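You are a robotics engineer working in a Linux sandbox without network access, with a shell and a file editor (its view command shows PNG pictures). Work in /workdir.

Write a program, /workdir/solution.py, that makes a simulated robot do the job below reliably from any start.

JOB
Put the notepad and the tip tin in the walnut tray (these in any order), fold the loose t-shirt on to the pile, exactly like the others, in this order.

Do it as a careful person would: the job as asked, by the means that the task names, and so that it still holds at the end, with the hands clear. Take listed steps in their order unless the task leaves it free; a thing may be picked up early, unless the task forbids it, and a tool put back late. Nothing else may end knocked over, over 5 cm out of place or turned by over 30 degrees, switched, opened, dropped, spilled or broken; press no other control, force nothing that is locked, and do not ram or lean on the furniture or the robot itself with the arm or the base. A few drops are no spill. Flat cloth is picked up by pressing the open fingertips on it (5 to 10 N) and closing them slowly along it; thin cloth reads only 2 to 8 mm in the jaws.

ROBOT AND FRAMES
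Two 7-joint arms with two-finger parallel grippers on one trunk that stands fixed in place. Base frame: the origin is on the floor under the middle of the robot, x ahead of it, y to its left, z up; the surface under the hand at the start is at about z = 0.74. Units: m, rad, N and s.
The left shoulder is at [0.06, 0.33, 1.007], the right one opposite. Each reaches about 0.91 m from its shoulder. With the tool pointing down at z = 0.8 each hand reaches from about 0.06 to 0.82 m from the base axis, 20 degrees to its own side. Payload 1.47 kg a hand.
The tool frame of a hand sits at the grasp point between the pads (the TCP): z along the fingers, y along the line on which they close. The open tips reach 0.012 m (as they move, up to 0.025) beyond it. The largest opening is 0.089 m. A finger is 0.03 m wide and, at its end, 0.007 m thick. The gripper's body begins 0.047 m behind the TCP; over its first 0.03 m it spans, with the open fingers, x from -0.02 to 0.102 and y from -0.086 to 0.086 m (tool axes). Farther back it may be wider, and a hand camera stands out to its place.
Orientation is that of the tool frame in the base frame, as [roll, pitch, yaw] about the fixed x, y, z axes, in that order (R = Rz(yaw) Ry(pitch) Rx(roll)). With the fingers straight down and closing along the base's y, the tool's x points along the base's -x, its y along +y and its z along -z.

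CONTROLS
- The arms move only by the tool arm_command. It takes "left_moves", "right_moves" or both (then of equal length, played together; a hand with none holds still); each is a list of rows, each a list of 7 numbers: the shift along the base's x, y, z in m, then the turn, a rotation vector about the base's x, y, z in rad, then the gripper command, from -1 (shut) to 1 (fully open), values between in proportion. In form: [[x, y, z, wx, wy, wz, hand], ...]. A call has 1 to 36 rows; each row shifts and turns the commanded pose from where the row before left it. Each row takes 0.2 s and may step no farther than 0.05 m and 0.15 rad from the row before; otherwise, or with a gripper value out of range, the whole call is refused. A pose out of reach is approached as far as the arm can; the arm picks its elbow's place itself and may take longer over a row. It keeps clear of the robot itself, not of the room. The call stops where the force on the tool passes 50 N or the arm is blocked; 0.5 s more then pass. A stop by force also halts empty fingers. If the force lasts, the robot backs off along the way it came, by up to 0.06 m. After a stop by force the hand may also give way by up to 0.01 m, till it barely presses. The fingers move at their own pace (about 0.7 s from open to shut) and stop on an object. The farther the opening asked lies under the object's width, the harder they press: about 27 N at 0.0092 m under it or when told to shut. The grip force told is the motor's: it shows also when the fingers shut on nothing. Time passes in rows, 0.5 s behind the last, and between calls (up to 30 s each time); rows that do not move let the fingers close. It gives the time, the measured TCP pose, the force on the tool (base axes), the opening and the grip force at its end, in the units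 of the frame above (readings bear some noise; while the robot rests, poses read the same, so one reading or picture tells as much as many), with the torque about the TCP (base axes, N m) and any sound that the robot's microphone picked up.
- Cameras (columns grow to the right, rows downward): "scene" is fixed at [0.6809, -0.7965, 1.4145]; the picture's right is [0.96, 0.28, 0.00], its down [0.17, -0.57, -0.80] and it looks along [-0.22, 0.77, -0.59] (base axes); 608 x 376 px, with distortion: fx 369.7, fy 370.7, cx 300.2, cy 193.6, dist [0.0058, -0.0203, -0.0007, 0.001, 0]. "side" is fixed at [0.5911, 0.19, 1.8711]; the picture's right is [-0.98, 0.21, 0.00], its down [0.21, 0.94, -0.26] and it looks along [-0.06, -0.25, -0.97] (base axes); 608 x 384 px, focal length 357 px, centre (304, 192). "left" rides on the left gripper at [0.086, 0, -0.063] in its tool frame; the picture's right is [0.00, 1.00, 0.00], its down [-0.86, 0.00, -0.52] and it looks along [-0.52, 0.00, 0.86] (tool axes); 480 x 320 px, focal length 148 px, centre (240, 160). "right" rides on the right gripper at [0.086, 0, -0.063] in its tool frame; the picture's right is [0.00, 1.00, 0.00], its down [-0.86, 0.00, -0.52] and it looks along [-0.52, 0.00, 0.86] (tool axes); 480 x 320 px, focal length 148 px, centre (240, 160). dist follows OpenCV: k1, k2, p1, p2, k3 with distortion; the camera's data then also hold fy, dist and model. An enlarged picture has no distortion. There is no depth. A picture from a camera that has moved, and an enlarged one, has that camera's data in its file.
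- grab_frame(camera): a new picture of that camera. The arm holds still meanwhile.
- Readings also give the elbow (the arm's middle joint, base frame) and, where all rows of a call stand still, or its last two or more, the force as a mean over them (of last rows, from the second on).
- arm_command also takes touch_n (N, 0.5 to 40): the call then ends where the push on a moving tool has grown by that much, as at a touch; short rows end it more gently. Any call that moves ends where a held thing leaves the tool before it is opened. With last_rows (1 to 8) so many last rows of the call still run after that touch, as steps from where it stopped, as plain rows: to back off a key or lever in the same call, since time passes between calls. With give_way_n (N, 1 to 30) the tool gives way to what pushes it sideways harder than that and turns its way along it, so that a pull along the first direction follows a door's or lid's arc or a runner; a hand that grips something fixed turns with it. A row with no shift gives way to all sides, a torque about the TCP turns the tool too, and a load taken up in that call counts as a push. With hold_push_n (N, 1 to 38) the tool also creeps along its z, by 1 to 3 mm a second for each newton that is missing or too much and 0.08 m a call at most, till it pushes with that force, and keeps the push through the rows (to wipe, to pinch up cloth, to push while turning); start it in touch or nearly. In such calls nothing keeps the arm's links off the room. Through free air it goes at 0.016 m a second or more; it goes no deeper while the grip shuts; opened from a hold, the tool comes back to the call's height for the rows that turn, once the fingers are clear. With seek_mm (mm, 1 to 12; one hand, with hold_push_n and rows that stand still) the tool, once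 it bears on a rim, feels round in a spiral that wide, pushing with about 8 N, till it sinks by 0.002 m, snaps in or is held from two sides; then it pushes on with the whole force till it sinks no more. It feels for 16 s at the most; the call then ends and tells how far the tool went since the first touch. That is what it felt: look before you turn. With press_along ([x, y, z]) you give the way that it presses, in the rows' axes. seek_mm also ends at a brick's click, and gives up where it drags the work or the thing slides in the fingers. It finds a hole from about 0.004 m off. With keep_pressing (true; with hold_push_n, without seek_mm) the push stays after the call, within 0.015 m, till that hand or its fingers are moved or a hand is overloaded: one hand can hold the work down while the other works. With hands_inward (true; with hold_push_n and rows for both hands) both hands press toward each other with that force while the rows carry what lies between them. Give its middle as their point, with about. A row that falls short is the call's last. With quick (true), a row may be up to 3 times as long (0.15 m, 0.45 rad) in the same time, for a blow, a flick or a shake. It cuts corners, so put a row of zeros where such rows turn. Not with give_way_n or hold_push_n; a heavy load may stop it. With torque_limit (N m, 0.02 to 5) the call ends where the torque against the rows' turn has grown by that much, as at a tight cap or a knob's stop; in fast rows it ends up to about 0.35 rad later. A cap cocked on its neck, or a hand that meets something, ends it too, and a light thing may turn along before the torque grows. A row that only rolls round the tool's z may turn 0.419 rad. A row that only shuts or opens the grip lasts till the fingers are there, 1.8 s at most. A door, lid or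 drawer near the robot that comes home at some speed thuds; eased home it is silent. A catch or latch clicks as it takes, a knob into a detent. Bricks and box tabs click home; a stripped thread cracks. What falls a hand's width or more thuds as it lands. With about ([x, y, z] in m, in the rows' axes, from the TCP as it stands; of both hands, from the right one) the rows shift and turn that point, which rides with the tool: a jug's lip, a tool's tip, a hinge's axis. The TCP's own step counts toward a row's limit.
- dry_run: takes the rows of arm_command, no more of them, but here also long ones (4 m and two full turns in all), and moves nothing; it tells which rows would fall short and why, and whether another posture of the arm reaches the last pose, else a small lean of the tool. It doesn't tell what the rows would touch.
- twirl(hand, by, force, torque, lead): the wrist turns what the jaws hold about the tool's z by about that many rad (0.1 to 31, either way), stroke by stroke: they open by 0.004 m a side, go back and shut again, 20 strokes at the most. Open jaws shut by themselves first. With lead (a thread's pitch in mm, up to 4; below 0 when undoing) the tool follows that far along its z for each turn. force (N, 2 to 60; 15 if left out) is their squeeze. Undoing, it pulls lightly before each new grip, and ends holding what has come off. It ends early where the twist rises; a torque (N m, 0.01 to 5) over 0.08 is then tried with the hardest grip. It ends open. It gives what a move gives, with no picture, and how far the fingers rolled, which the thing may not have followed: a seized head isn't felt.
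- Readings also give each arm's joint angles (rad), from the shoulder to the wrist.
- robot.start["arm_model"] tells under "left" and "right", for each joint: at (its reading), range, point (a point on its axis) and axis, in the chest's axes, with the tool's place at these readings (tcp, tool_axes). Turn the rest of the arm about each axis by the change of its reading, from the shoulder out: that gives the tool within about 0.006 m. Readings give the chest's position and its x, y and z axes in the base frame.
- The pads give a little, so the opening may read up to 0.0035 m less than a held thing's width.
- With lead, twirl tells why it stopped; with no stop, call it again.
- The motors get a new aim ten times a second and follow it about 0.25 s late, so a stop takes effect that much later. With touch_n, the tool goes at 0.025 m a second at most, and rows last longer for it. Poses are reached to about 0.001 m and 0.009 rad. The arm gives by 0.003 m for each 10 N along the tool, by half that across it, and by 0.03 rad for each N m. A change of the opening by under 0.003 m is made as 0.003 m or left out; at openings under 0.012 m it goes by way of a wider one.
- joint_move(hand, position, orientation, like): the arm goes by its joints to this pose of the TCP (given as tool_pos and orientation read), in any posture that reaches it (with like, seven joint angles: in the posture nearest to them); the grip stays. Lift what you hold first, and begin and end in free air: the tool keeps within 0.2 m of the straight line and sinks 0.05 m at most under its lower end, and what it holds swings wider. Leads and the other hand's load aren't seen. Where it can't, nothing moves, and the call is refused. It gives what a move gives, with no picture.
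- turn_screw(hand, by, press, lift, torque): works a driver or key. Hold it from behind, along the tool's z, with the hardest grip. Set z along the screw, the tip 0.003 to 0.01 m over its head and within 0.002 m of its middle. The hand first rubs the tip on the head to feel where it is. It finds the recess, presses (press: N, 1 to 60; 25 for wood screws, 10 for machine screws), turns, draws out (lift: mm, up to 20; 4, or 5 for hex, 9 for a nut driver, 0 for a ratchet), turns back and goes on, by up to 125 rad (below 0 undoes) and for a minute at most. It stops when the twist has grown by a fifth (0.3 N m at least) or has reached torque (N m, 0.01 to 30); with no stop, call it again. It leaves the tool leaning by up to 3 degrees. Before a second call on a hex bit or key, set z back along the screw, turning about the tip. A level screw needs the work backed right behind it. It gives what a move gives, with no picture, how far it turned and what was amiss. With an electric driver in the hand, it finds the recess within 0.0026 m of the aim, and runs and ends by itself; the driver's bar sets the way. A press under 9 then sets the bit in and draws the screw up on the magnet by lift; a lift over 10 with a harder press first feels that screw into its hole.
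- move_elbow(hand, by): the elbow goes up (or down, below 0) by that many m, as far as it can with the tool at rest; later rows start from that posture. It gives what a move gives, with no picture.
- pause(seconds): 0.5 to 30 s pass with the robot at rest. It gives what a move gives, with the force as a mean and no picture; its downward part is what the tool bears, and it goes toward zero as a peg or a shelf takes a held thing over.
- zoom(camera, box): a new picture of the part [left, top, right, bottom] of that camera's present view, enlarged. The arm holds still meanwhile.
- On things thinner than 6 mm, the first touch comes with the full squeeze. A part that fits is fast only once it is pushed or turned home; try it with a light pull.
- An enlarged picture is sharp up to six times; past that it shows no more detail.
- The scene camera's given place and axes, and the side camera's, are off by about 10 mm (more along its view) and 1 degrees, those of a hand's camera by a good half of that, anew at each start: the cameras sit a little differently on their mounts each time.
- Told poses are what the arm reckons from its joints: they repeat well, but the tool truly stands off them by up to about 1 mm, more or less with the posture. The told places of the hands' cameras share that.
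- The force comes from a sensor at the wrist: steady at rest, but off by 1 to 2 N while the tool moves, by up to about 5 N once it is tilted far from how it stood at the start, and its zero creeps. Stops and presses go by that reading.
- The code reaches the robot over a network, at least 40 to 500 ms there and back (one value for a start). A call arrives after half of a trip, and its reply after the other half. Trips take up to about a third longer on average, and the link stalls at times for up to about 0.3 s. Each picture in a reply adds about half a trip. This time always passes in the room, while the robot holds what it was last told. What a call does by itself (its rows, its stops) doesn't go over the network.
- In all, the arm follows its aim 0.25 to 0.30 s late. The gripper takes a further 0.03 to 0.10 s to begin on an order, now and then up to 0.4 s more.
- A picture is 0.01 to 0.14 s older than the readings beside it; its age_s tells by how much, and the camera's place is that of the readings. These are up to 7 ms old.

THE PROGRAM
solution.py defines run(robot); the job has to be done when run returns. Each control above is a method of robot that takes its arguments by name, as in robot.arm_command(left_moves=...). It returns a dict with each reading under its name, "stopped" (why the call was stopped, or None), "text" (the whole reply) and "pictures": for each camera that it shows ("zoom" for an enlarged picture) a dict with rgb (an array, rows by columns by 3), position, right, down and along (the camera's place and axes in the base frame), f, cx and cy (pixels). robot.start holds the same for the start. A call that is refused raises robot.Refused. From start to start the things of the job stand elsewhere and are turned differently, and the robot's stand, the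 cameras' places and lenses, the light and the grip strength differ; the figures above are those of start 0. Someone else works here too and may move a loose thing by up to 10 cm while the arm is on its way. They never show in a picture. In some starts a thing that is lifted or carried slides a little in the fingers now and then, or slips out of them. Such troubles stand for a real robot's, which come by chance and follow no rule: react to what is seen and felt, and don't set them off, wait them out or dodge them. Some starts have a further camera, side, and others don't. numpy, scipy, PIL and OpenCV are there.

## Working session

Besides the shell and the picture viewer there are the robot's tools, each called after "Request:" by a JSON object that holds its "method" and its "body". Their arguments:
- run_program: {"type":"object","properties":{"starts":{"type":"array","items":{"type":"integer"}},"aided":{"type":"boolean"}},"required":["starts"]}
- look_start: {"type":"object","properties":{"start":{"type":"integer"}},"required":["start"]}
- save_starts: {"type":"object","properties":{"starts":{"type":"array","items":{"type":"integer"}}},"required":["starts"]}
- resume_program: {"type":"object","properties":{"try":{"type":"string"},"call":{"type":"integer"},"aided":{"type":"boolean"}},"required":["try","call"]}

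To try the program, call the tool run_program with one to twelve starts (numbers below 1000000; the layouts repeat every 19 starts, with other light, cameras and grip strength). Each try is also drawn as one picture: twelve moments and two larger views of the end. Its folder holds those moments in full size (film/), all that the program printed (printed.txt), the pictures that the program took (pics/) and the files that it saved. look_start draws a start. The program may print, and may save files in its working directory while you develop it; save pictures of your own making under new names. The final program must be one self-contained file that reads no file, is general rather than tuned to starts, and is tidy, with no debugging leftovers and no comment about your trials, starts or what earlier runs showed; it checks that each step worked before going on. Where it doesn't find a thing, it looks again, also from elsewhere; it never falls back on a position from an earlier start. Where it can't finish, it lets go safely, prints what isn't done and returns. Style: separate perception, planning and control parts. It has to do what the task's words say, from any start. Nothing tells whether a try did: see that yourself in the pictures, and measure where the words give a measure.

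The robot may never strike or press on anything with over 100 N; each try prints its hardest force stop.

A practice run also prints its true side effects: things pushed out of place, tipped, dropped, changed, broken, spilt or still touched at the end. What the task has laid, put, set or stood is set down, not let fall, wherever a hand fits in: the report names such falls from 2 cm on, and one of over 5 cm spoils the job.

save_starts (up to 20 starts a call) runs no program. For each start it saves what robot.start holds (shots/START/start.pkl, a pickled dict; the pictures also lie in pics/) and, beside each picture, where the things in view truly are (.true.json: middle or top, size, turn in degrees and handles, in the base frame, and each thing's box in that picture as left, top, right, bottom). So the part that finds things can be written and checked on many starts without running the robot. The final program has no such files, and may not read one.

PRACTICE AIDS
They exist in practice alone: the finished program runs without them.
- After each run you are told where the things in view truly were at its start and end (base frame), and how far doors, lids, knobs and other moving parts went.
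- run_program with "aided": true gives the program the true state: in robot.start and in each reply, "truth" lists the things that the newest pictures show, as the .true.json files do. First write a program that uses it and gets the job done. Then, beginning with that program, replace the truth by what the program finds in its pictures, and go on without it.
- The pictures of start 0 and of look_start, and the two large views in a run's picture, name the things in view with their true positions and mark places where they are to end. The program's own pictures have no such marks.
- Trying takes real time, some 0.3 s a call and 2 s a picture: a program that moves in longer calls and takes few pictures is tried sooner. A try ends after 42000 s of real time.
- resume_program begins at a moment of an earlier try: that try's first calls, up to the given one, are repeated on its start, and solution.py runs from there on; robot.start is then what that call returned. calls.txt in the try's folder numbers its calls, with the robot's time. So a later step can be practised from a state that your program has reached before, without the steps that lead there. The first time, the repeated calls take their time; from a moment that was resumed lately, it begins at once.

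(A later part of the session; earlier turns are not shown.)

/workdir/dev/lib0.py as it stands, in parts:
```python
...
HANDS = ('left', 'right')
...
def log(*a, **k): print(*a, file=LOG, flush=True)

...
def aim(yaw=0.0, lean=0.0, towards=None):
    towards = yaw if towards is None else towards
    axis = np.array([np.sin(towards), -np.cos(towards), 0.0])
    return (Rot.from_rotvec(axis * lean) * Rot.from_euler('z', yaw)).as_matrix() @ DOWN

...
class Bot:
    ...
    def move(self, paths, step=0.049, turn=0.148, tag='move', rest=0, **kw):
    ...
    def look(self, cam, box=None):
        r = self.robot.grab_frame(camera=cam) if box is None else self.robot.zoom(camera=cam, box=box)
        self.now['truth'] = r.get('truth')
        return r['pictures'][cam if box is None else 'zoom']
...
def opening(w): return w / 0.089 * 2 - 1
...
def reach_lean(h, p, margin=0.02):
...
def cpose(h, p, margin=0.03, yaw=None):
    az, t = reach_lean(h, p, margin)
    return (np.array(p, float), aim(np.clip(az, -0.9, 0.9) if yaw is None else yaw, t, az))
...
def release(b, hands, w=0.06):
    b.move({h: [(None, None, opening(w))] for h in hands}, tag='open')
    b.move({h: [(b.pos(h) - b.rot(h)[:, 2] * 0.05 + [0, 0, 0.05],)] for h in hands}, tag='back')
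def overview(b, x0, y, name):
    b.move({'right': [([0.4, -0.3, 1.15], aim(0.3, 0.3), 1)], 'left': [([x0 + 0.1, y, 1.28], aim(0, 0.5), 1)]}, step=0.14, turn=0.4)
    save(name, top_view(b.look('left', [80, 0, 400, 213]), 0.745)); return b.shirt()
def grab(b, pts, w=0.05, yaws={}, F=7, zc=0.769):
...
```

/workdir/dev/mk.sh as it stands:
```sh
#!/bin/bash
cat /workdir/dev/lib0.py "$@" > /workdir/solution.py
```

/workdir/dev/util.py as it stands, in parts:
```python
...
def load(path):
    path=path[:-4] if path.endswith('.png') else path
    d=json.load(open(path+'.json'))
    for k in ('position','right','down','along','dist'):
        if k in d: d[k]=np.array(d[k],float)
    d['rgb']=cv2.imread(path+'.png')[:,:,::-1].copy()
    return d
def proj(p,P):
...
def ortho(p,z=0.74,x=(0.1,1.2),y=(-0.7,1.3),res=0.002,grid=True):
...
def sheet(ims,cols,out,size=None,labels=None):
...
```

View /workdir/tmp/a.png

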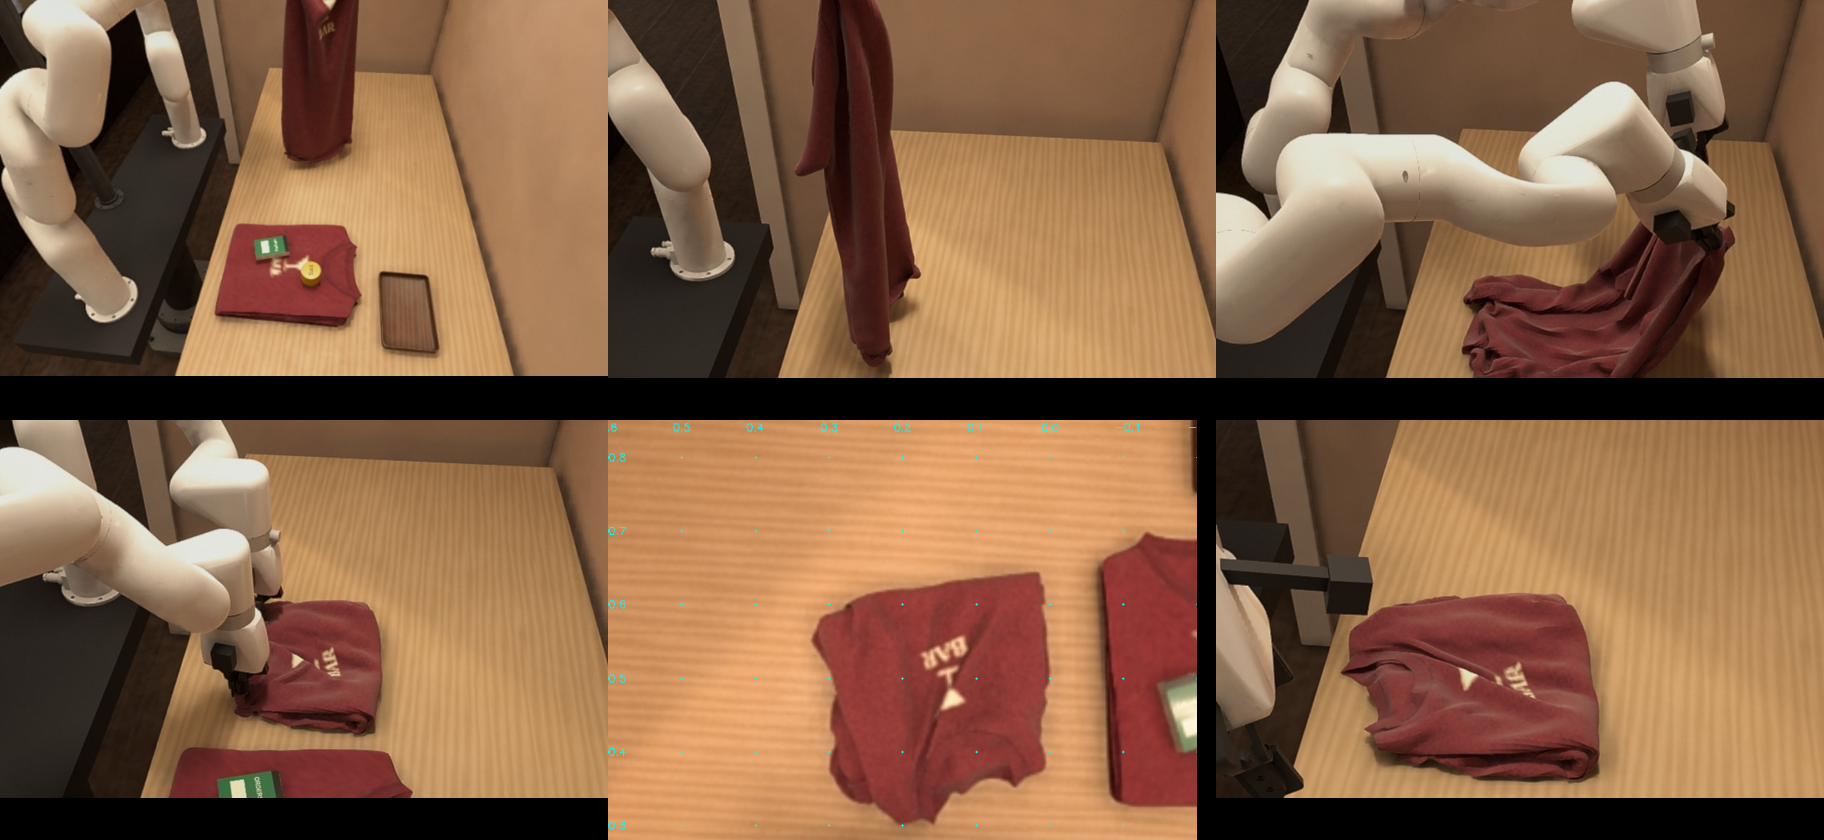

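```bash
cd /workdir; cat > dev/e8.py <<'E'
def run(robot):
    b = Bot(robot)
    x0, yp = 0.28, -0.06
    yr = yp + 0.10
    L = 0.597 - 0.01
    R = lambda p: cpose('right', p, yaw=np.pi / 2)
    Lp = lambda p: cpose('left', p)
    D = np.sqrt(L * L - 0.06 ** 2)
    xs, xn = 0.80, x0 + 0.08
    b.move({'right': [R([0.55, yr, 1.33]), R([xs, yr, 1.30])], 'left': [Lp([0.55, yr + D, 1.40]), Lp([xs, yr + D, 1.36])]}, step=0.07, turn=0.25)
    b.move({'right': [R([xs - 0.03, yr, 1.17]), R([xn + 0.24, yr, 0.97]), R([xn + 0.03, yr, 0.795]), R([xn, yr, 0.785])],
            'left': [Lp([xs - 0.03, yr + D, 1.23]), Lp([xn + 0.21, yr + D, 1.01]), Lp([xn - 0.02, yr + D, 0.81]), Lp([xn - 0.055, yr + D, 0.785])]})
    b.look('scene')
    release(b, HANDS, 0.04)
    t = overview(b, x0, yr + 0.26, 't3')
    b.look('scene', [170, 50, 450, 230])
E
dev/mk.sh dev/e8.py
```

```text
(no output)
```

Request:
{"method": "resume_program", "body": {"try": "007_start7", "call": 23, "aided": true}}

```text
start 7: the program ran to its end; ended at 80 s after 8 calls; force stops 0; side effects: none; picture: runs/010_start7/film.png
truly, at the start (base frame, m): notepad middle [0.454, -0.162, 0.787], turned -74.0 degrees; walnut tray top [0.81, -0.29, 0.744], turned -90.0 degrees; tip tin middle [0.566, -0.238, 0.797], turned -88.0 degrees; staff t-shirt middle [0.454, 0.269, 0.784], its own corners (two of the hem, then the upper outer ends) [[0.465, 0.201, 0.741], [0.464, 0.41, 0.748], [0.516, 0.322, 0.741], [0.505, 0.284, 0.741]], the middle of its top edge [0.527, 0.338, 0.741], 14% lying open; folded red t-shirt middle [0.515, -0.204, 0.769], turned -87.0 degrees; folded red t-shirt middle [0.52, -0.209, 0.749], turned -89.0 degrees
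truly, at the end (base frame, m): notepad middle [0.454, -0.162, 0.787], turned -74.0 degrees; walnut tray top [0.81, -0.29, 0.744], turned -90.0 degrees; tip tin middle [0.566, -0.238, 0.797], turned -88.0 degrees; staff t-shirt middle [0.52, 0.32, 0.744], its own corners (two of the hem, then the upper outer ends) [[0.718, 0.669, 0.745], [0.321, 0.639, 0.762], [0.47, 0.194, 0.741], [0.843, 0.135, 0.753]], the middle of its top edge [0.499, 0.013, 0.742], 86% lying open; folded red t-shirt middle [0.515, -0.204, 0.769], turned -87.0 degrees; folded red t-shirt middle [0.52, -0.209, 0.749], turned -89.0 degrees
```

```bash
cd /workdir; cat runs/010_start7/log.txt | cut -c1-230; tail -4 runs/010_start7/calls.txt; python3 -c "
import sys; sys.path.insert(0,'dev')
from util import *
import glob
f=sorted(glob.glob('runs/010_start7/pics/*.png'))[-3:]
print(f)
ims=[ortho(load(f[1]),0.745,(0.25,0.95),(-0.15,0.8),0.001),f[2]]
sheet(ims,2,'tmp/a.png',(950,700))
"
```

```text
unreachable right [0.8, 0.04000000000000001, 1.3] (np.float64(0.6192966886246887), np.float64(1.6))
[174s t=64.2] move  | l [0.799, 0.622, 1.363] w0.0032 f[-1.4, -0.7, 0.9] | r [0.797, 0.042, 1.304] w0.0032 f[-1.2, 4.0, 4.0]
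[234s t=70.0] move  | l [0.307, 0.626, 0.78] w0.0029 f[0.1, -1.3, 0.1] | r [0.363, 0.038, 0.781] w0.0032 f[-0.1, 1.0, -0.2]
[268s t=73.5] open  | l [0.306, 0.626, 0.78] w0.0400 f[-0.1, -0.2, -0.1] | r [0.363, 0.038, 0.781] w0.0400 f[-0.1, -0.3, 0.0]
[279s t=75.2] back  | l [0.305, 0.626, 0.881] w0.0400 f[0.3, -0.2, 0.2] | r [0.363, 0.038, 0.881] w0.0400 f[0.0, 0.0, -0.1]
[282s t=77.8] move  | l [0.381, 0.302, 1.279] w0.0890 f[-0.6, 0.4, 0.2] | r [0.401, -0.299, 1.149] w0.0883 f[-0.4, 0.1, 0.3]
   truth {'own_corners': [[0.718, 0.669, 0.745], [0.321, 0.639, 0.762], [0.47, 0.194, 0.741], [0.843, 0.135, 0.753]], 'neck': [0.499, 0.013, 0.742], 'lies_open': 0.86, 'top_z': 0.777}
28 75.2 s arm_command
29 77.8 s arm_command
30 78.3 s zoom
31 79.0 s zoom
['runs/010_start7/pics/038_scene.png', 'runs/010_start7/pics/043_zoom.png', 'runs/010_start7/pics/044_zoom.png']
```

View /workdir/tmp/a.png

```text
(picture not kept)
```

```bash
cd /workdir; cat > tmp/pat.py <<'E'
import sys; sys.path.insert(0,'dev')
from util import *
def frame(p,o,ang,z=0.744,res=0.0008):
    v=np.array([np.cos(ang),np.sin(ang)]); u=np.array([v[1],-v[0]])
    V,U=np.meshgrid(np.arange(0.05,-0.72,-res),np.arange(-0.42,0.42,res),indexing='ij')
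    P=np.stack([o[0]+U*u[0]+V*v[0],o[1]+U*u[1]+V*v[1],np.full_like(U,z)],-1)
    uv=proj(p,P).astype(np.float32)-0.5
    im=cv2.remap(p['rgb'][:,:,::-1],uv[...,0],uv[...,1],cv2.INTER_CUBIC)
    for a in np.arange(-0.4,0.41,0.05):
        for b in np.arange(-0.7,0.01,0.05):
            cv2.circle(im,(int(round((a+0.42)/res)),int(round((0.05-b)/res))),1,(255,255,0),-1)
    return im
p=load('runs/010_start7/pics/043_zoom.png')
im=frame(p,(0.4975,-0.008),np.radians(-89.5))
cv2.imwrite('tmp/a.png',im)
E
python3 tmp/pat.py
python3 - <<'E'
import json,glob
for s in range(19):
    T={}
    for f in glob.glob(f'/workdir/shots/{s}/pics/*.true.json'):
        d=json.load(open(f)); d=d if isinstance(d,list) else d.get('things',d)
        for t in d: T.setdefault(t['name'],[]).append(t)
    ps=[t for k in T if k.startswith('folded') for t in T[k]]
    p=max(ps,key=lambda t:t.get('centre',t.get('top'))[2]) if ps else {}
    tr=T['walnut tray'][0]; c=tr.get('top',tr.get('centre'))
    print(s,'x0 %.2f'%(c[0]-0.53),p.get('name'),p.get('centre'),p.get('size'),[v for k,v in p.items() if 'turn' in k or 'yaw' in k],'tray',c[:2], 'side' if glob.glob(f'/workdir/shots/{s}/pics/*side*') else '')
E
```

```text
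0 x0 0.23 folded red t-shirt [0.45, -0.175, 0.769] [0.286, 0.372, 0.02] [-91.0] tray [0.76, -0.24] side
1 x0 0.28 folded red t-shirt [0.509, -0.306, 0.769] [0.286, 0.372, 0.02] [-94.0] tray [0.81, -0.39] side
2 x0 0.33 folded red t-shirt [0.565, -0.29, 0.769] [0.286, 0.372, 0.02] [-92.0] tray [0.86, -0.34] side
3 x0 0.38 None None None [] tray [0.91, -0.29] side
4 x0 0.28 folded red t-shirt [0.505, -0.294, 0.769] [0.286, 0.372, 0.02] [-86.0] tray [0.81, -0.29] side
5 x0 0.18 folded red t-shirt [0.397, -0.263, 0.769] [0.286, 0.372, 0.02] [-89.0] tray [0.71, -0.29] side
6 x0 0.28 folded red t-shirt [0.515, -0.289, 0.769] [0.286, 0.372, 0.02] [-87.0] tray [0.81, -0.39] side
7 x0 0.28 folded red t-shirt [0.515, -0.204, 0.769] [0.286, 0.372, 0.02] [-87.0] tray [0.81, -0.29] side
8 x0 0.38 None None None [] tray [0.91, -0.19] side
9 x0 0.23 folded red t-shirt [0.448, -0.211, 0.769] [0.286, 0.372, 0.02] [-88.0] tray [0.76, -0.24] side
10 x0 0.23 folded red t-shirt [0.457, -0.308, 0.769] [0.286, 0.372, 0.02] [-89.0] tray [0.76, -0.39] side
11 x0 0.23 folded red t-shirt [0.46, -0.275, 0.769] [0.286, 0.372, 0.02] [-84.0] tray [0.76, -0.34] side
12 x0 0.18 folded red t-shirt [0.413, -0.241, 0.769] [0.286, 0.372, 0.02] [-87.0] tray [0.71, -0.29] side
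13 x0 0.18 folded red t-shirt [0.409, -0.299, 0.769] [0.286, 0.372, 0.02] [-86.0] tray [0.71, -0.29] side
14 x0 0.28 folded red t-shirt [0.509, 0.013, 0.769] [0.286, 0.372, 0.02] [-89.0] tray [0.81, 0.01] side
15 x0 0.18 folded red t-shirt [0.414, -0.197, 0.769] [0.286, 0.372, 0.02] [-91.0] tray [0.71, -0.29] side
16 x0 0.23 folded red t-shirt [0.462, -0.286, 0.769] [0.286, 0.372, 0.02] [-86.0] tray [0.76, -0.34] side
17 x0 0.18 folded red t-shirt [0.42, 0.038, 0.769] [0.286, 0.372, 0.02] [-87.0] tray [0.71, 0.01] side
18 x0 0.28 folded red t-shirt [0.504, -0.234, 0.769] [0.286, 0.372, 0.02] [-93.0] tray [0.81, -0.29] side
```

View /workdir/tmp/a.png

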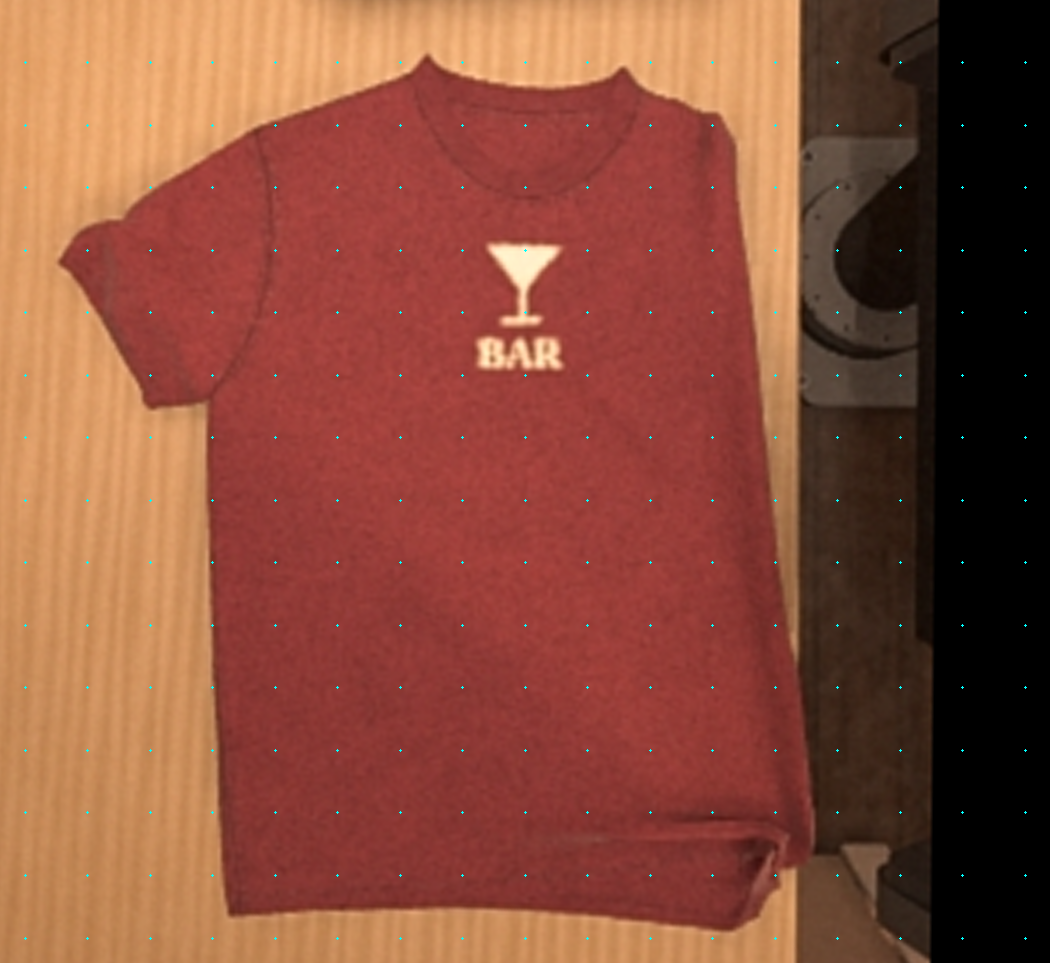

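```bash
cd /workdir; cat > dev/e9.py <<'E'
def things(b):
    b.look('scene'); T = {t['name']: t for t in b.now['truth']}
    tr = np.array(T['walnut tray']['top'][:2])
    for name, dy, w, zg, zb in (('notepad', 0.042, 0.055, 0.804, 0.779), ('tip tin', -0.047, 0.05, 0.812, 0.779)):
        t = T[name]; c = np.array(t['centre'][:2]); log(t)
        a = np.radians(-74 + 90) if name == 'notepad' else 0.0
        goal = tr + [0, dy]
        az, lean = reach_lean('right', [*goal, 0.77], 0.025)
        b.move({'right': [([*c, 0.88], aim(a, lean, a), opening(w + 0.02))]}, step=0.12, turn=0.4)
        b.move({'right': [([*c, zg],)]})
        b.move({'right': [(None, None, opening(w - 0.006))]})
        zt = zg - zb + 0.744
        b.move({'right': [([*c, 0.86],), ([*goal, 0.86], aim(0, lean, 0)), ([*goal, zt + 0.008],)]})
        b.move({'right': [([*goal, zt - 0.006],)]}, touch_n=3, step=0.004)
        b.move({'right': [(None, None, opening(w + 0.012))]})
        b.move({'right': [([*goal, 0.87],)]})
    b.look('right')
def tuck(b, A, n, name):
    n = np.array(n)
    grab(b, A, w=0.04, yaws={'right': np.pi / 2, 'left': np.pi / 2})
    path = [(0.0, 0.80), (0.06, 0.92), (0.20, 1.01), (0.17, 0.96), (0.02, 0.81), (-0.015, 0.782)]
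    b.move({h: [cpose(h, [*(A[h] + n * s), z], yaw=np.pi / 2) for s, z in path[:3]] for h in HANDS})
    b.look('scene', [170, 30, 450, 210])
    b.move({h: [cpose(h, [*(A[h] + n * s), z], yaw=np.pi / 2) for s, z in path[3:]] for h in HANDS})
    release(b, HANDS, 0.04)
    overview(b, 0.28, 0.3, name)
def run(robot):
    b = Bot(robot)
    things(b)
    tuck(b, {'right': np.array([0.36, 0.047]), 'left': np.array([0.353, 0.655])}, [1, 0], 'v1')
    tuck(b, {'right': np.array([0.497 + 0.135 - 0.01, 0.042]), 'left': np.array([0.478 + 0.125 - 0.01, 0.65])}, [-1, 0], 'v2')
    b.look('scene', [170, 50, 450, 230])
E
dev/mk.sh dev/e9.py
```

```text
(no output)
```

Request:
{"method": "resume_program", "body": {"try": "010_start7", "call": 31, "aided": true}}

```text
start 7: the program ran to its end; ended at 160 s after 37 calls; force stops 0; side effects: none; picture: runs/011_start7/film.png
truly, at the start (base frame, m): notepad middle [0.454, -0.162, 0.787], turned -74.0 degrees; walnut tray top [0.81, -0.29, 0.744], turned -90.0 degrees; tip tin middle [0.566, -0.238, 0.797], turned -88.0 degrees; staff t-shirt middle [0.454, 0.269, 0.784], its own corners (two of the hem, then the upper outer ends) [[0.465, 0.201, 0.741], [0.464, 0.41, 0.748], [0.516, 0.322, 0.741], [0.505, 0.284, 0.741]], the middle of its top edge [0.527, 0.338, 0.741], 14% lying open; folded red t-shirt middle [0.515, -0.204, 0.769], turned -87.0 degrees; folded red t-shirt middle [0.52, -0.209, 0.749], turned -89.0 degrees
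truly, at the end (base frame, m): notepad middle [0.445, -0.171, 0.787], turned -74.0 degrees; walnut tray top [0.81, -0.29, 0.744], turned -90.0 degrees; tip tin middle [0.812, -0.337, 0.762], turned -88.0 degrees; staff t-shirt middle [0.493, 0.317, 0.747], its own corners (two of the hem, then the upper outer ends) [[0.555, 0.675, 0.742], [0.409, 0.662, 0.742], [0.523, 0.135, 0.741], [0.465, 0.118, 0.745]], the middle of its top edge [0.501, 0.016, 0.742], 54% lying open; folded red t-shirt middle [0.515, -0.204, 0.769], turned -87.0 degrees; folded red t-shirt middle [0.52, -0.209, 0.749], turned -89.0 degrees
```

```bash
cd /workdir; cat runs/011_start7/log.txt | cut -c1-200; tail -4 runs/011_start7/calls.txt; python3 -c "
import sys; sys.path.insert(0,'dev')
from util import *
import glob
f=sorted(glob.glob('runs/011_start7/pics/*.png'))[-6:]
print(f)
O=lambda i: ortho(load(i),0.745,(0.25,0.9),(-0.15,0.8),0.0015)
ims=[f[0],f[1],O(f[2]),f[3],O(f[4]),f[5]]
sheet(ims,3,'tmp/a.png',(630,430))
"
```

```text
{'name': 'notepad', 'centre': [0.454, -0.162, 0.787], 'size': [0.055, 0.09, 0.016], 'yaw': -74.0, 'tilt': 0, 'foot_top_z': [0.779, 0.795]}
[151s t=82.7] move  | l [0.381, 0.302, 1.279] w0.0890 f[-0.5, 0.2, 0.1] | r [0.453, -0.164, 0.88] w0.0742 f[-0.4, 0.0, 0.3]
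[153s t=84.1] move  | l [0.381, 0.302, 1.279] w0.0890 f[-0.4, 0.3, 0.2] | r [0.456, -0.162, 0.81] w0.0765 f[0.9, -1.8, 8.1]
[156s t=86.6] move stopped in row 1 (right hand): the held thing left the tool; the commanded pose is now the measured one stopped in row 1 (right hand): the held thing left the tool; the commanded po
[160s t=90.1] move  | l [0.381, 0.302, 1.279] w0.0890 f[-0.5, 0.3, 0.1] | r [0.81, -0.249, 0.776] w0.0496 f[-0.5, -0.1, -0.2]
[161s t=91.9] move stopped in row 4 (right hand): the force on the tool changed by as much as was asked; the commanded pose now lies on the row's line, as far along as the tool got stopped in row 4 (r
[162s t=93.5] move  | l [0.381, 0.302, 1.279] w0.0890 f[-0.5, 0.4, 0.1] | r [0.81, -0.248, 0.77] w0.0666 f[-0.4, 0.2, 0.4]
[163s t=96.0] move  | l [0.381, 0.302, 1.279] w0.0890 f[-0.4, 0.4, 0.2] | r [0.81, -0.247, 0.869] w0.0666 f[-0.6, 0.1, 0.1]
{'name': 'tip tin', 'centre': [0.566, -0.238, 0.797], 'size': [0.05, 0.05, 0.036], 'yaw': -88.0, 'tilt': 0, 'foot_top_z': [0.779, 0.815]}
[164s t=97.8] move  | l [0.381, 0.302, 1.279] w0.0890 f[-0.4, 0.2, 0.1] | r [0.566, -0.239, 0.88] w0.0694 f[-0.6, 0.1, 0.3]
[165s t=99.3] move  | l [0.381, 0.302, 1.279] w0.0890 f[-0.2, 0.2, 0.3] | r [0.565, -0.237, 0.812] w0.0694 f[-0.5, 0.3, 0.1]
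[168s t=101.4] move  | l [0.381, 0.302, 1.279] w0.0890 f[-0.4, 0.2, 0.2] | r [0.565, -0.238, 0.812] w0.0496 f[-0.5, -0.1, 0.2]
[170s t=104.2] move  | l [0.381, 0.302, 1.279] w0.0890 f[-0.5, 0.3, 0.3] | r [0.811, -0.337, 0.786] w0.0496 f[-0.4, -0.1, 0.1]
[172s t=106.1] move stopped in row 4 (right hand): the force on the tool changed by as much as was asked; the commanded pose now lies on the row's line, as far along as the tool got stopped in row 4 (
[173s t=107.5] move  | l [0.381, 0.302, 1.279] w0.0890 f[-0.4, 0.3, 0.2] | r [0.811, -0.337, 0.777] w0.0614 f[-0.7, 0.0, 0.4]
[174s t=109.1] move  | l [0.381, 0.302, 1.279] w0.0890 f[-0.5, 0.4, 0.2] | r [0.81, -0.336, 0.869] w0.0614 f[-0.8, -0.1, 0.5]
[176s t=112.0] move  | l [0.352, 0.656, 0.859] w0.0397 f[-0.5, -0.4, -0.4] | r [0.358, 0.048, 0.861] w0.0397 f[-0.5, -0.1, -0.2]
[183s t=114.2] move  | l [0.355, 0.653, 0.77] w0.0397 f[-0.1, -0.2, -0.1] | r [0.362, 0.046, 0.769] w0.0397 f[-0.3, 0.3, 1.1]
[213s t=117.4] pinch  | l [0.357, 0.654, 0.766] w0.0026 f[1.7, -0.2, 5.9] | r [0.362, 0.047, 0.769] w0.0035 f[-1.5, -0.5, 6.6]
[239s t=120.4] move  | l [0.55, 0.654, 1.006] w0.0026 f[0.0, -0.7, -0.7] | r [0.56, 0.044, 1.006] w0.0035 f[-0.1, 0.1, -0.5]
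[272s t=124.5] move  | l [0.338, 0.655, 0.781] w0.0026 f[0.2, -0.3, -0.1] | r [0.345, 0.048, 0.782] w0.0035 f[0.1, -0.2, -0.4]
[284s t=126.2] open  | l [0.338, 0.655, 0.781] w0.0403 f[0.0, -0.2, -0.2] | r [0.345, 0.048, 0.782] w0.0397 f[-0.1, -0.3, -0.5]
[294s t=127.9] back  | l [0.338, 0.655, 0.881] w0.0403 f[0.0, -0.4, -0.4] | r [0.344, 0.048, 0.882] w0.0397 f[-0.2, -0.2, -0.2]
[295s t=130.8] move  | l [0.38, 0.3, 1.281] w0.0883 f[-0.5, 0.4, 0.2] | r [0.401, -0.3, 1.151] w0.0890 f[-0.5, -0.2, 0.4]
   truth {'own_corners': [[0.692, 0.677, 0.745], [0.386, 0.661, 0.742], [0.521, 0.134, 0.741], [0.822, 0.134, 0.753]], 'neck': [0.472, 0.016, 0.742], 'lies_open': 0.74, 'top_z': 0.77}
[297s t=133.6] move  | l [0.594, 0.65, 0.862] w0.0397 f[0.4, -0.2, 1.3] | r [0.624, 0.042, 0.864] w0.0397 f[0.2, -0.7, 1.4]
[304s t=135.8] move  | l [0.592, 0.65, 0.766] w0.0397 f[0.1, -0.9, 1.6] | r [0.621, 0.042, 0.767] w0.0397 f[0.7, -0.6, 3.8]
[377s t=143.6] pinch  | l [0.593, 0.651, 0.767] w0.0077 f[-0.8, -0.7, 7.0] | r [0.621, 0.044, 0.768] w0.0035 f[-1.7, -0.5, 7.2]
[411s t=147.0] move  | l [0.393, 0.649, 1.006] w0.0038 f[0.1, -0.8, -0.6] | r [0.422, 0.04, 1.006] w0.0035 f[-0.3, 0.2, -0.6]
[452s t=151.1] move  | l [0.606, 0.65, 0.783] w0.0038 f[-0.2, -0.5, -0.1] | r [0.636, 0.043, 0.784] w0.0035 f[-0.3, -0.1, -0.3]
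[465s t=153.5] open  | l [0.606, 0.65, 0.782] w0.0400 f[-0.2, -0.1, -0.1] | r [0.636, 0.042, 0.782] w0.0397 f[-0.2, -0.2, 0.0]
[469s t=155.9] back  | l [0.607, 0.65, 0.88] w0.0397 f[0.0, -0.3, 0.0] | r [0.636, 0.043, 0.882] w0.0397 f[-0.1, -0.3, -0.3]
[470s t=158.8] move  | l [0.381, 0.301, 1.281] w0.0883 f[-0.7, 0.3, 0.2] | r [0.402, -0.3, 1.15] w0.0883 f[-0.6, -0.1, -0.1]
   truth {'own_corners': [[0.555, 0.675, 0.742], [0.409, 0.662, 0.742], [0.523, 0.135, 0.741], [0.465, 0.118, 0.745]], 'neck': [0.501, 0.016, 0.742], 'lies_open': 0.54, 'top_z': 0.772}
65 155.9 s arm_command
66 158.8 s arm_command
67 159.3 s zoom
68 160.0 s zoom
['runs/011_start7/pics/066_right.png', 'runs/011_start7/pics/073_zoom.png', 'runs/011_start7/pics/079_zoom.png', 'runs/011_start7/pics/086_zoom.png', 'runs/011_start7/pics/092_zoom.png', 'runs/011_start7/pics/093_zoom.png']
```

View /workdir/tmp/a.png

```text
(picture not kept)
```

```bash
cd /workdir; sed -n 2,4p runs/011_start7/log.txt | cut -c1-600; python3 -c "
import sys; sys.path.insert(0,'dev')
from util import *
import glob
a=ortho(load('runs/007_start7/pics/024_right.png'),0.795,(0.35,0.65),(-0.35,-0.05),0.0005)
b=ortho(load('runs/010_start7/pics/043_zoom.png'),0.795,(0.35,0.65),(-0.35,-0.05),0.0005)
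c=cv2.imread('runs/009_start7/pics/066_scene.png')[200:330,200:380]
sheet([a,b,c],3,'tmp/a.png',(600,600))
"; cat shots/7/pics/*scene.true.json | head -c 1500
```

```text
[151s t=82.7] move  | l [0.381, 0.302, 1.279] w0.0890 f[-0.5, 0.2, 0.1] | r [0.453, -0.164, 0.88] w0.0742 f[-0.4, 0.0, 0.3]
[153s t=84.1] move  | l [0.381, 0.302, 1.279] w0.0890 f[-0.4, 0.3, 0.2] | r [0.456, -0.162, 0.81] w0.0765 f[0.9, -1.8, 8.1]
[156s t=86.6] move stopped in row 1 (right hand): the held thing left the tool; the commanded pose is now the measured one stopped in row 1 (right hand): the held thing left the tool; the commanded pose is now the measured one | l [0.381, 0.302, 1.279] w0.0890 f[-0.5, 0.4, 0.2] | r [0.456, -0.16, 0.81] w0.0464 f[-1.7, -0.2, 4.0]
{"time_s": 0.0, "things": [{"name": "notepad", "centre": [0.454, -0.162, 0.787], "size": [0.055, 0.09, 0.016], "yaw": -74.0, "tilt": 0, "foot_top_z": [0.779, 0.795], "box": [254, 235, 289, 260]}, {"name": "walnut tray", "top": [0.81, -0.29, 0.744], "size": [0.192, 0.122], "yaw": -90.0}, {"name": "tip tin", "centre": [0.566, -0.238, 0.797], "size": [0.05, 0.05, 0.036], "yaw": -88.0, "tilt": 0, "foot_top_z": [0.779, 0.815], "box": [301, 261, 321, 286]}, {"name": "staff t-shirt", "centre": [0.454, 0.269, 0.784], "corners": [[0.598, 0.318, 0.747], [0.464, 0.41, 0.748], [0.332, 0.28, 0.776], [0.483, 0.145, 0.748]], "top_z": 0.857, "own_corners": [[0.465, 0.201, 0.741], [0.464, 0.41, 0.748], [0.516, 0.322, 0.741], [0.505, 0.284, 0.741]], "lies_open": 0.14, "neck": [0.527, 0.338, 0.741], "box": [257, 115, 333, 179]}, {"name": "folded red t-shirt", "centre": [0.515, -0.204, 0.769], "size": [0.286, 0.372, 0.02], "yaw": -87.0, "tilt": 0, "foot_top_z": [0.76, 0.779], "box": [218, 223, 362, 320]}, {"name": "folded red t-shirt", "centre": [0.52, -0.209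, 0.749], "size": [0.286, 0.372, 0.02], "yaw": -89.0, "tilt": 0, "foot_top_z": [0.736, 0.762], "box": [214, 254, 358, 327]}]}
```

View /workdir/tmp/a.png

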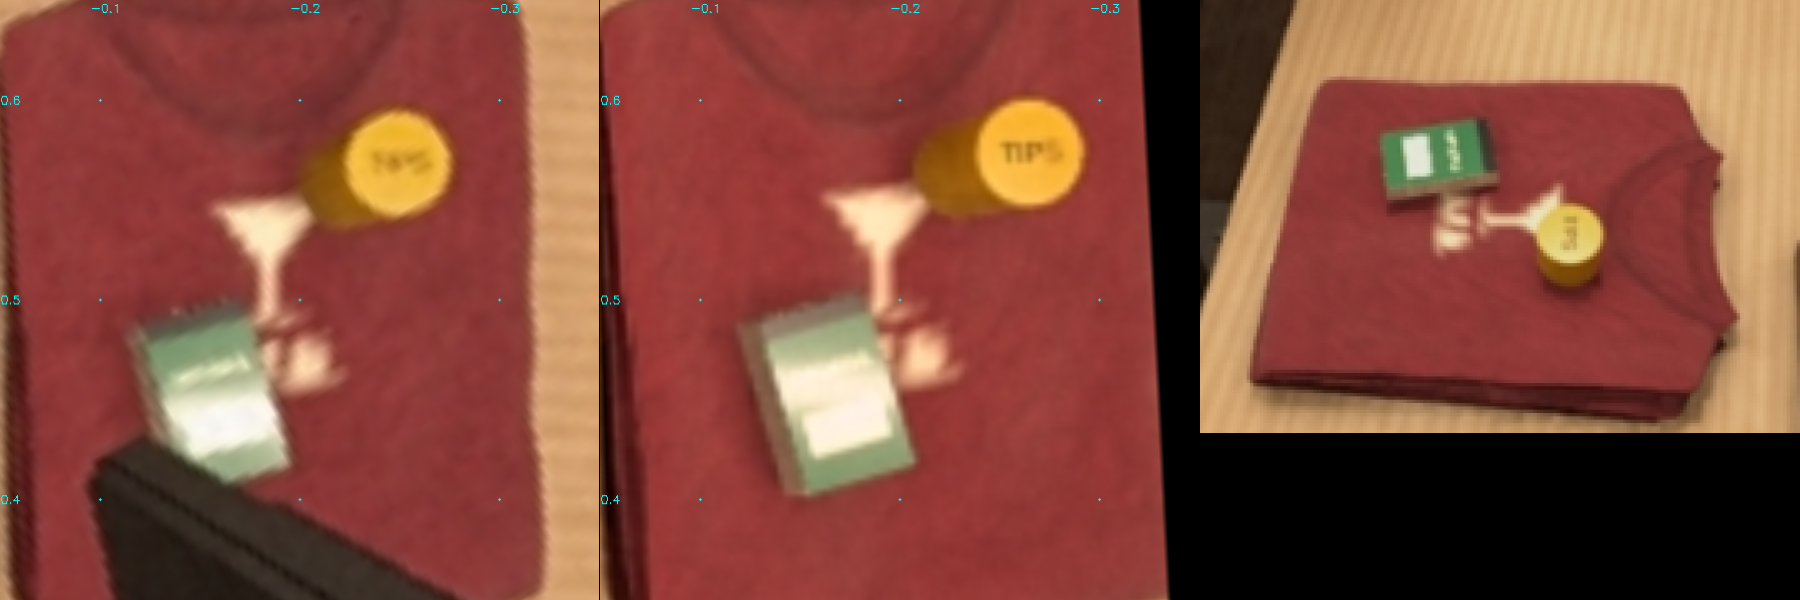

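```bash
cd /workdir; ls runs/011_start7/film runs/011_start7/pics | tr '\n' ' '; sed -n 30,40p runs/011_start7/calls.txt; python3 -c "
import sys; sys.path.insert(0,'dev')
from util import *
import glob
f=sorted(glob.glob('runs/011_start7/film/*.png'))
sheet(f[:4],2,'tmp/a.png',(800,520),f)
"
```

```text
runs/011_start7/film: 00_59s.png 01_64s.png 02_75s.png 03_80s.png 04_87s.png 05_98s.png 06_104s.png 07_120s.png 08_128s.png 09_136s.png 10_154s.png 11_160s.png  runs/011_start7/pics: 046_zoom.json 046_zoom.png 047_scene.json 047_scene.png 066_right.json 066_right.png 073_zoom.json 073_zoom.png 079_zoom.json 079_zoom.png 086_zoom.json 086_zoom.png 092_zoom.json 092_zoom.png 093_zoom.json 093_zoom.png 30 78.3 s zoom
31 79.0 s zoom
32 80.0 s grab_frame
33 82.7 s arm_command
34 84.1 s arm_command
35 86.6 s arm_command
36 90.1 s arm_command
37 91.9 s arm_command
38 93.5 s arm_command
39 96.0 s arm_command
40 97.8 s arm_command
```

View /workdir/tmp/a.png

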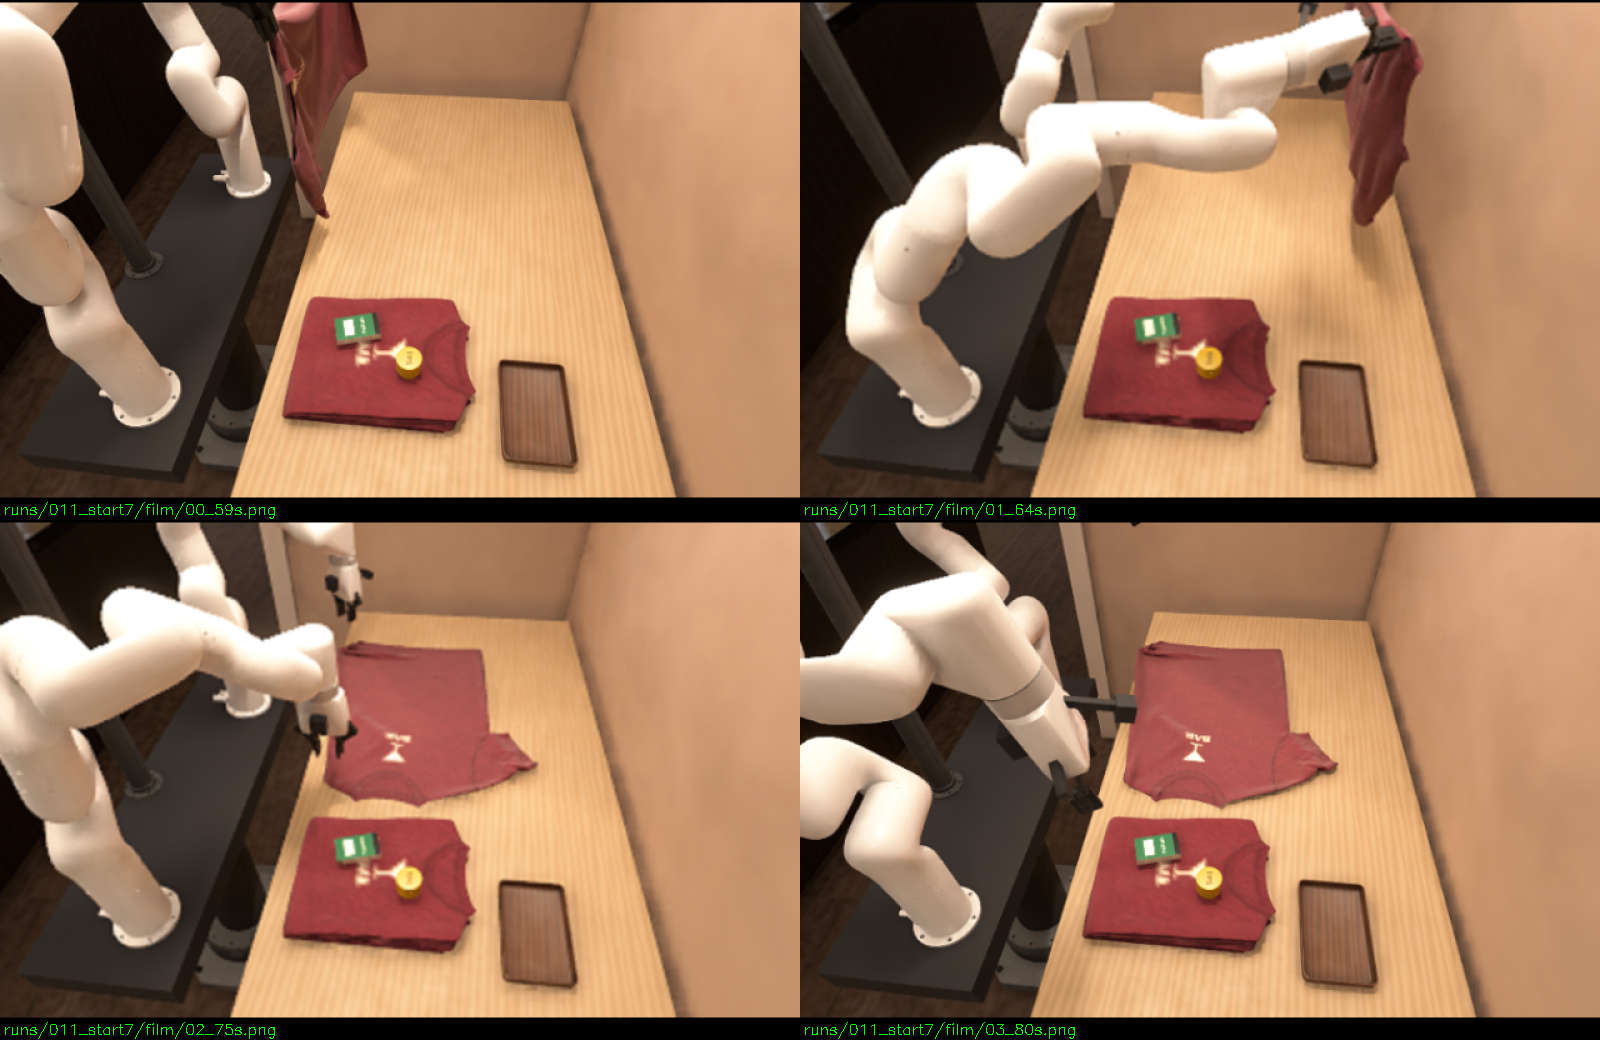

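```bash
cd /workdir; python3 -c "
import sys; sys.path.insert(0,'dev')
from util import *
import glob
f=sorted(glob.glob('runs/011_start7/film/*.png'))
i=[cv2.imread(k) for k in f[4:6]]; print(i[0].shape)
h,w=i[0].shape[:2]
sheet([cv2.resize(k[int(.45*h):int(.85*h),int(.3*w):int(.65*w)],None,fx=4,fy=4,interpolation=cv2.INTER_CUBIC) for k in i],2,'tmp/a.png',(800,560))
"
```

```text
(400, 640, 3)
```

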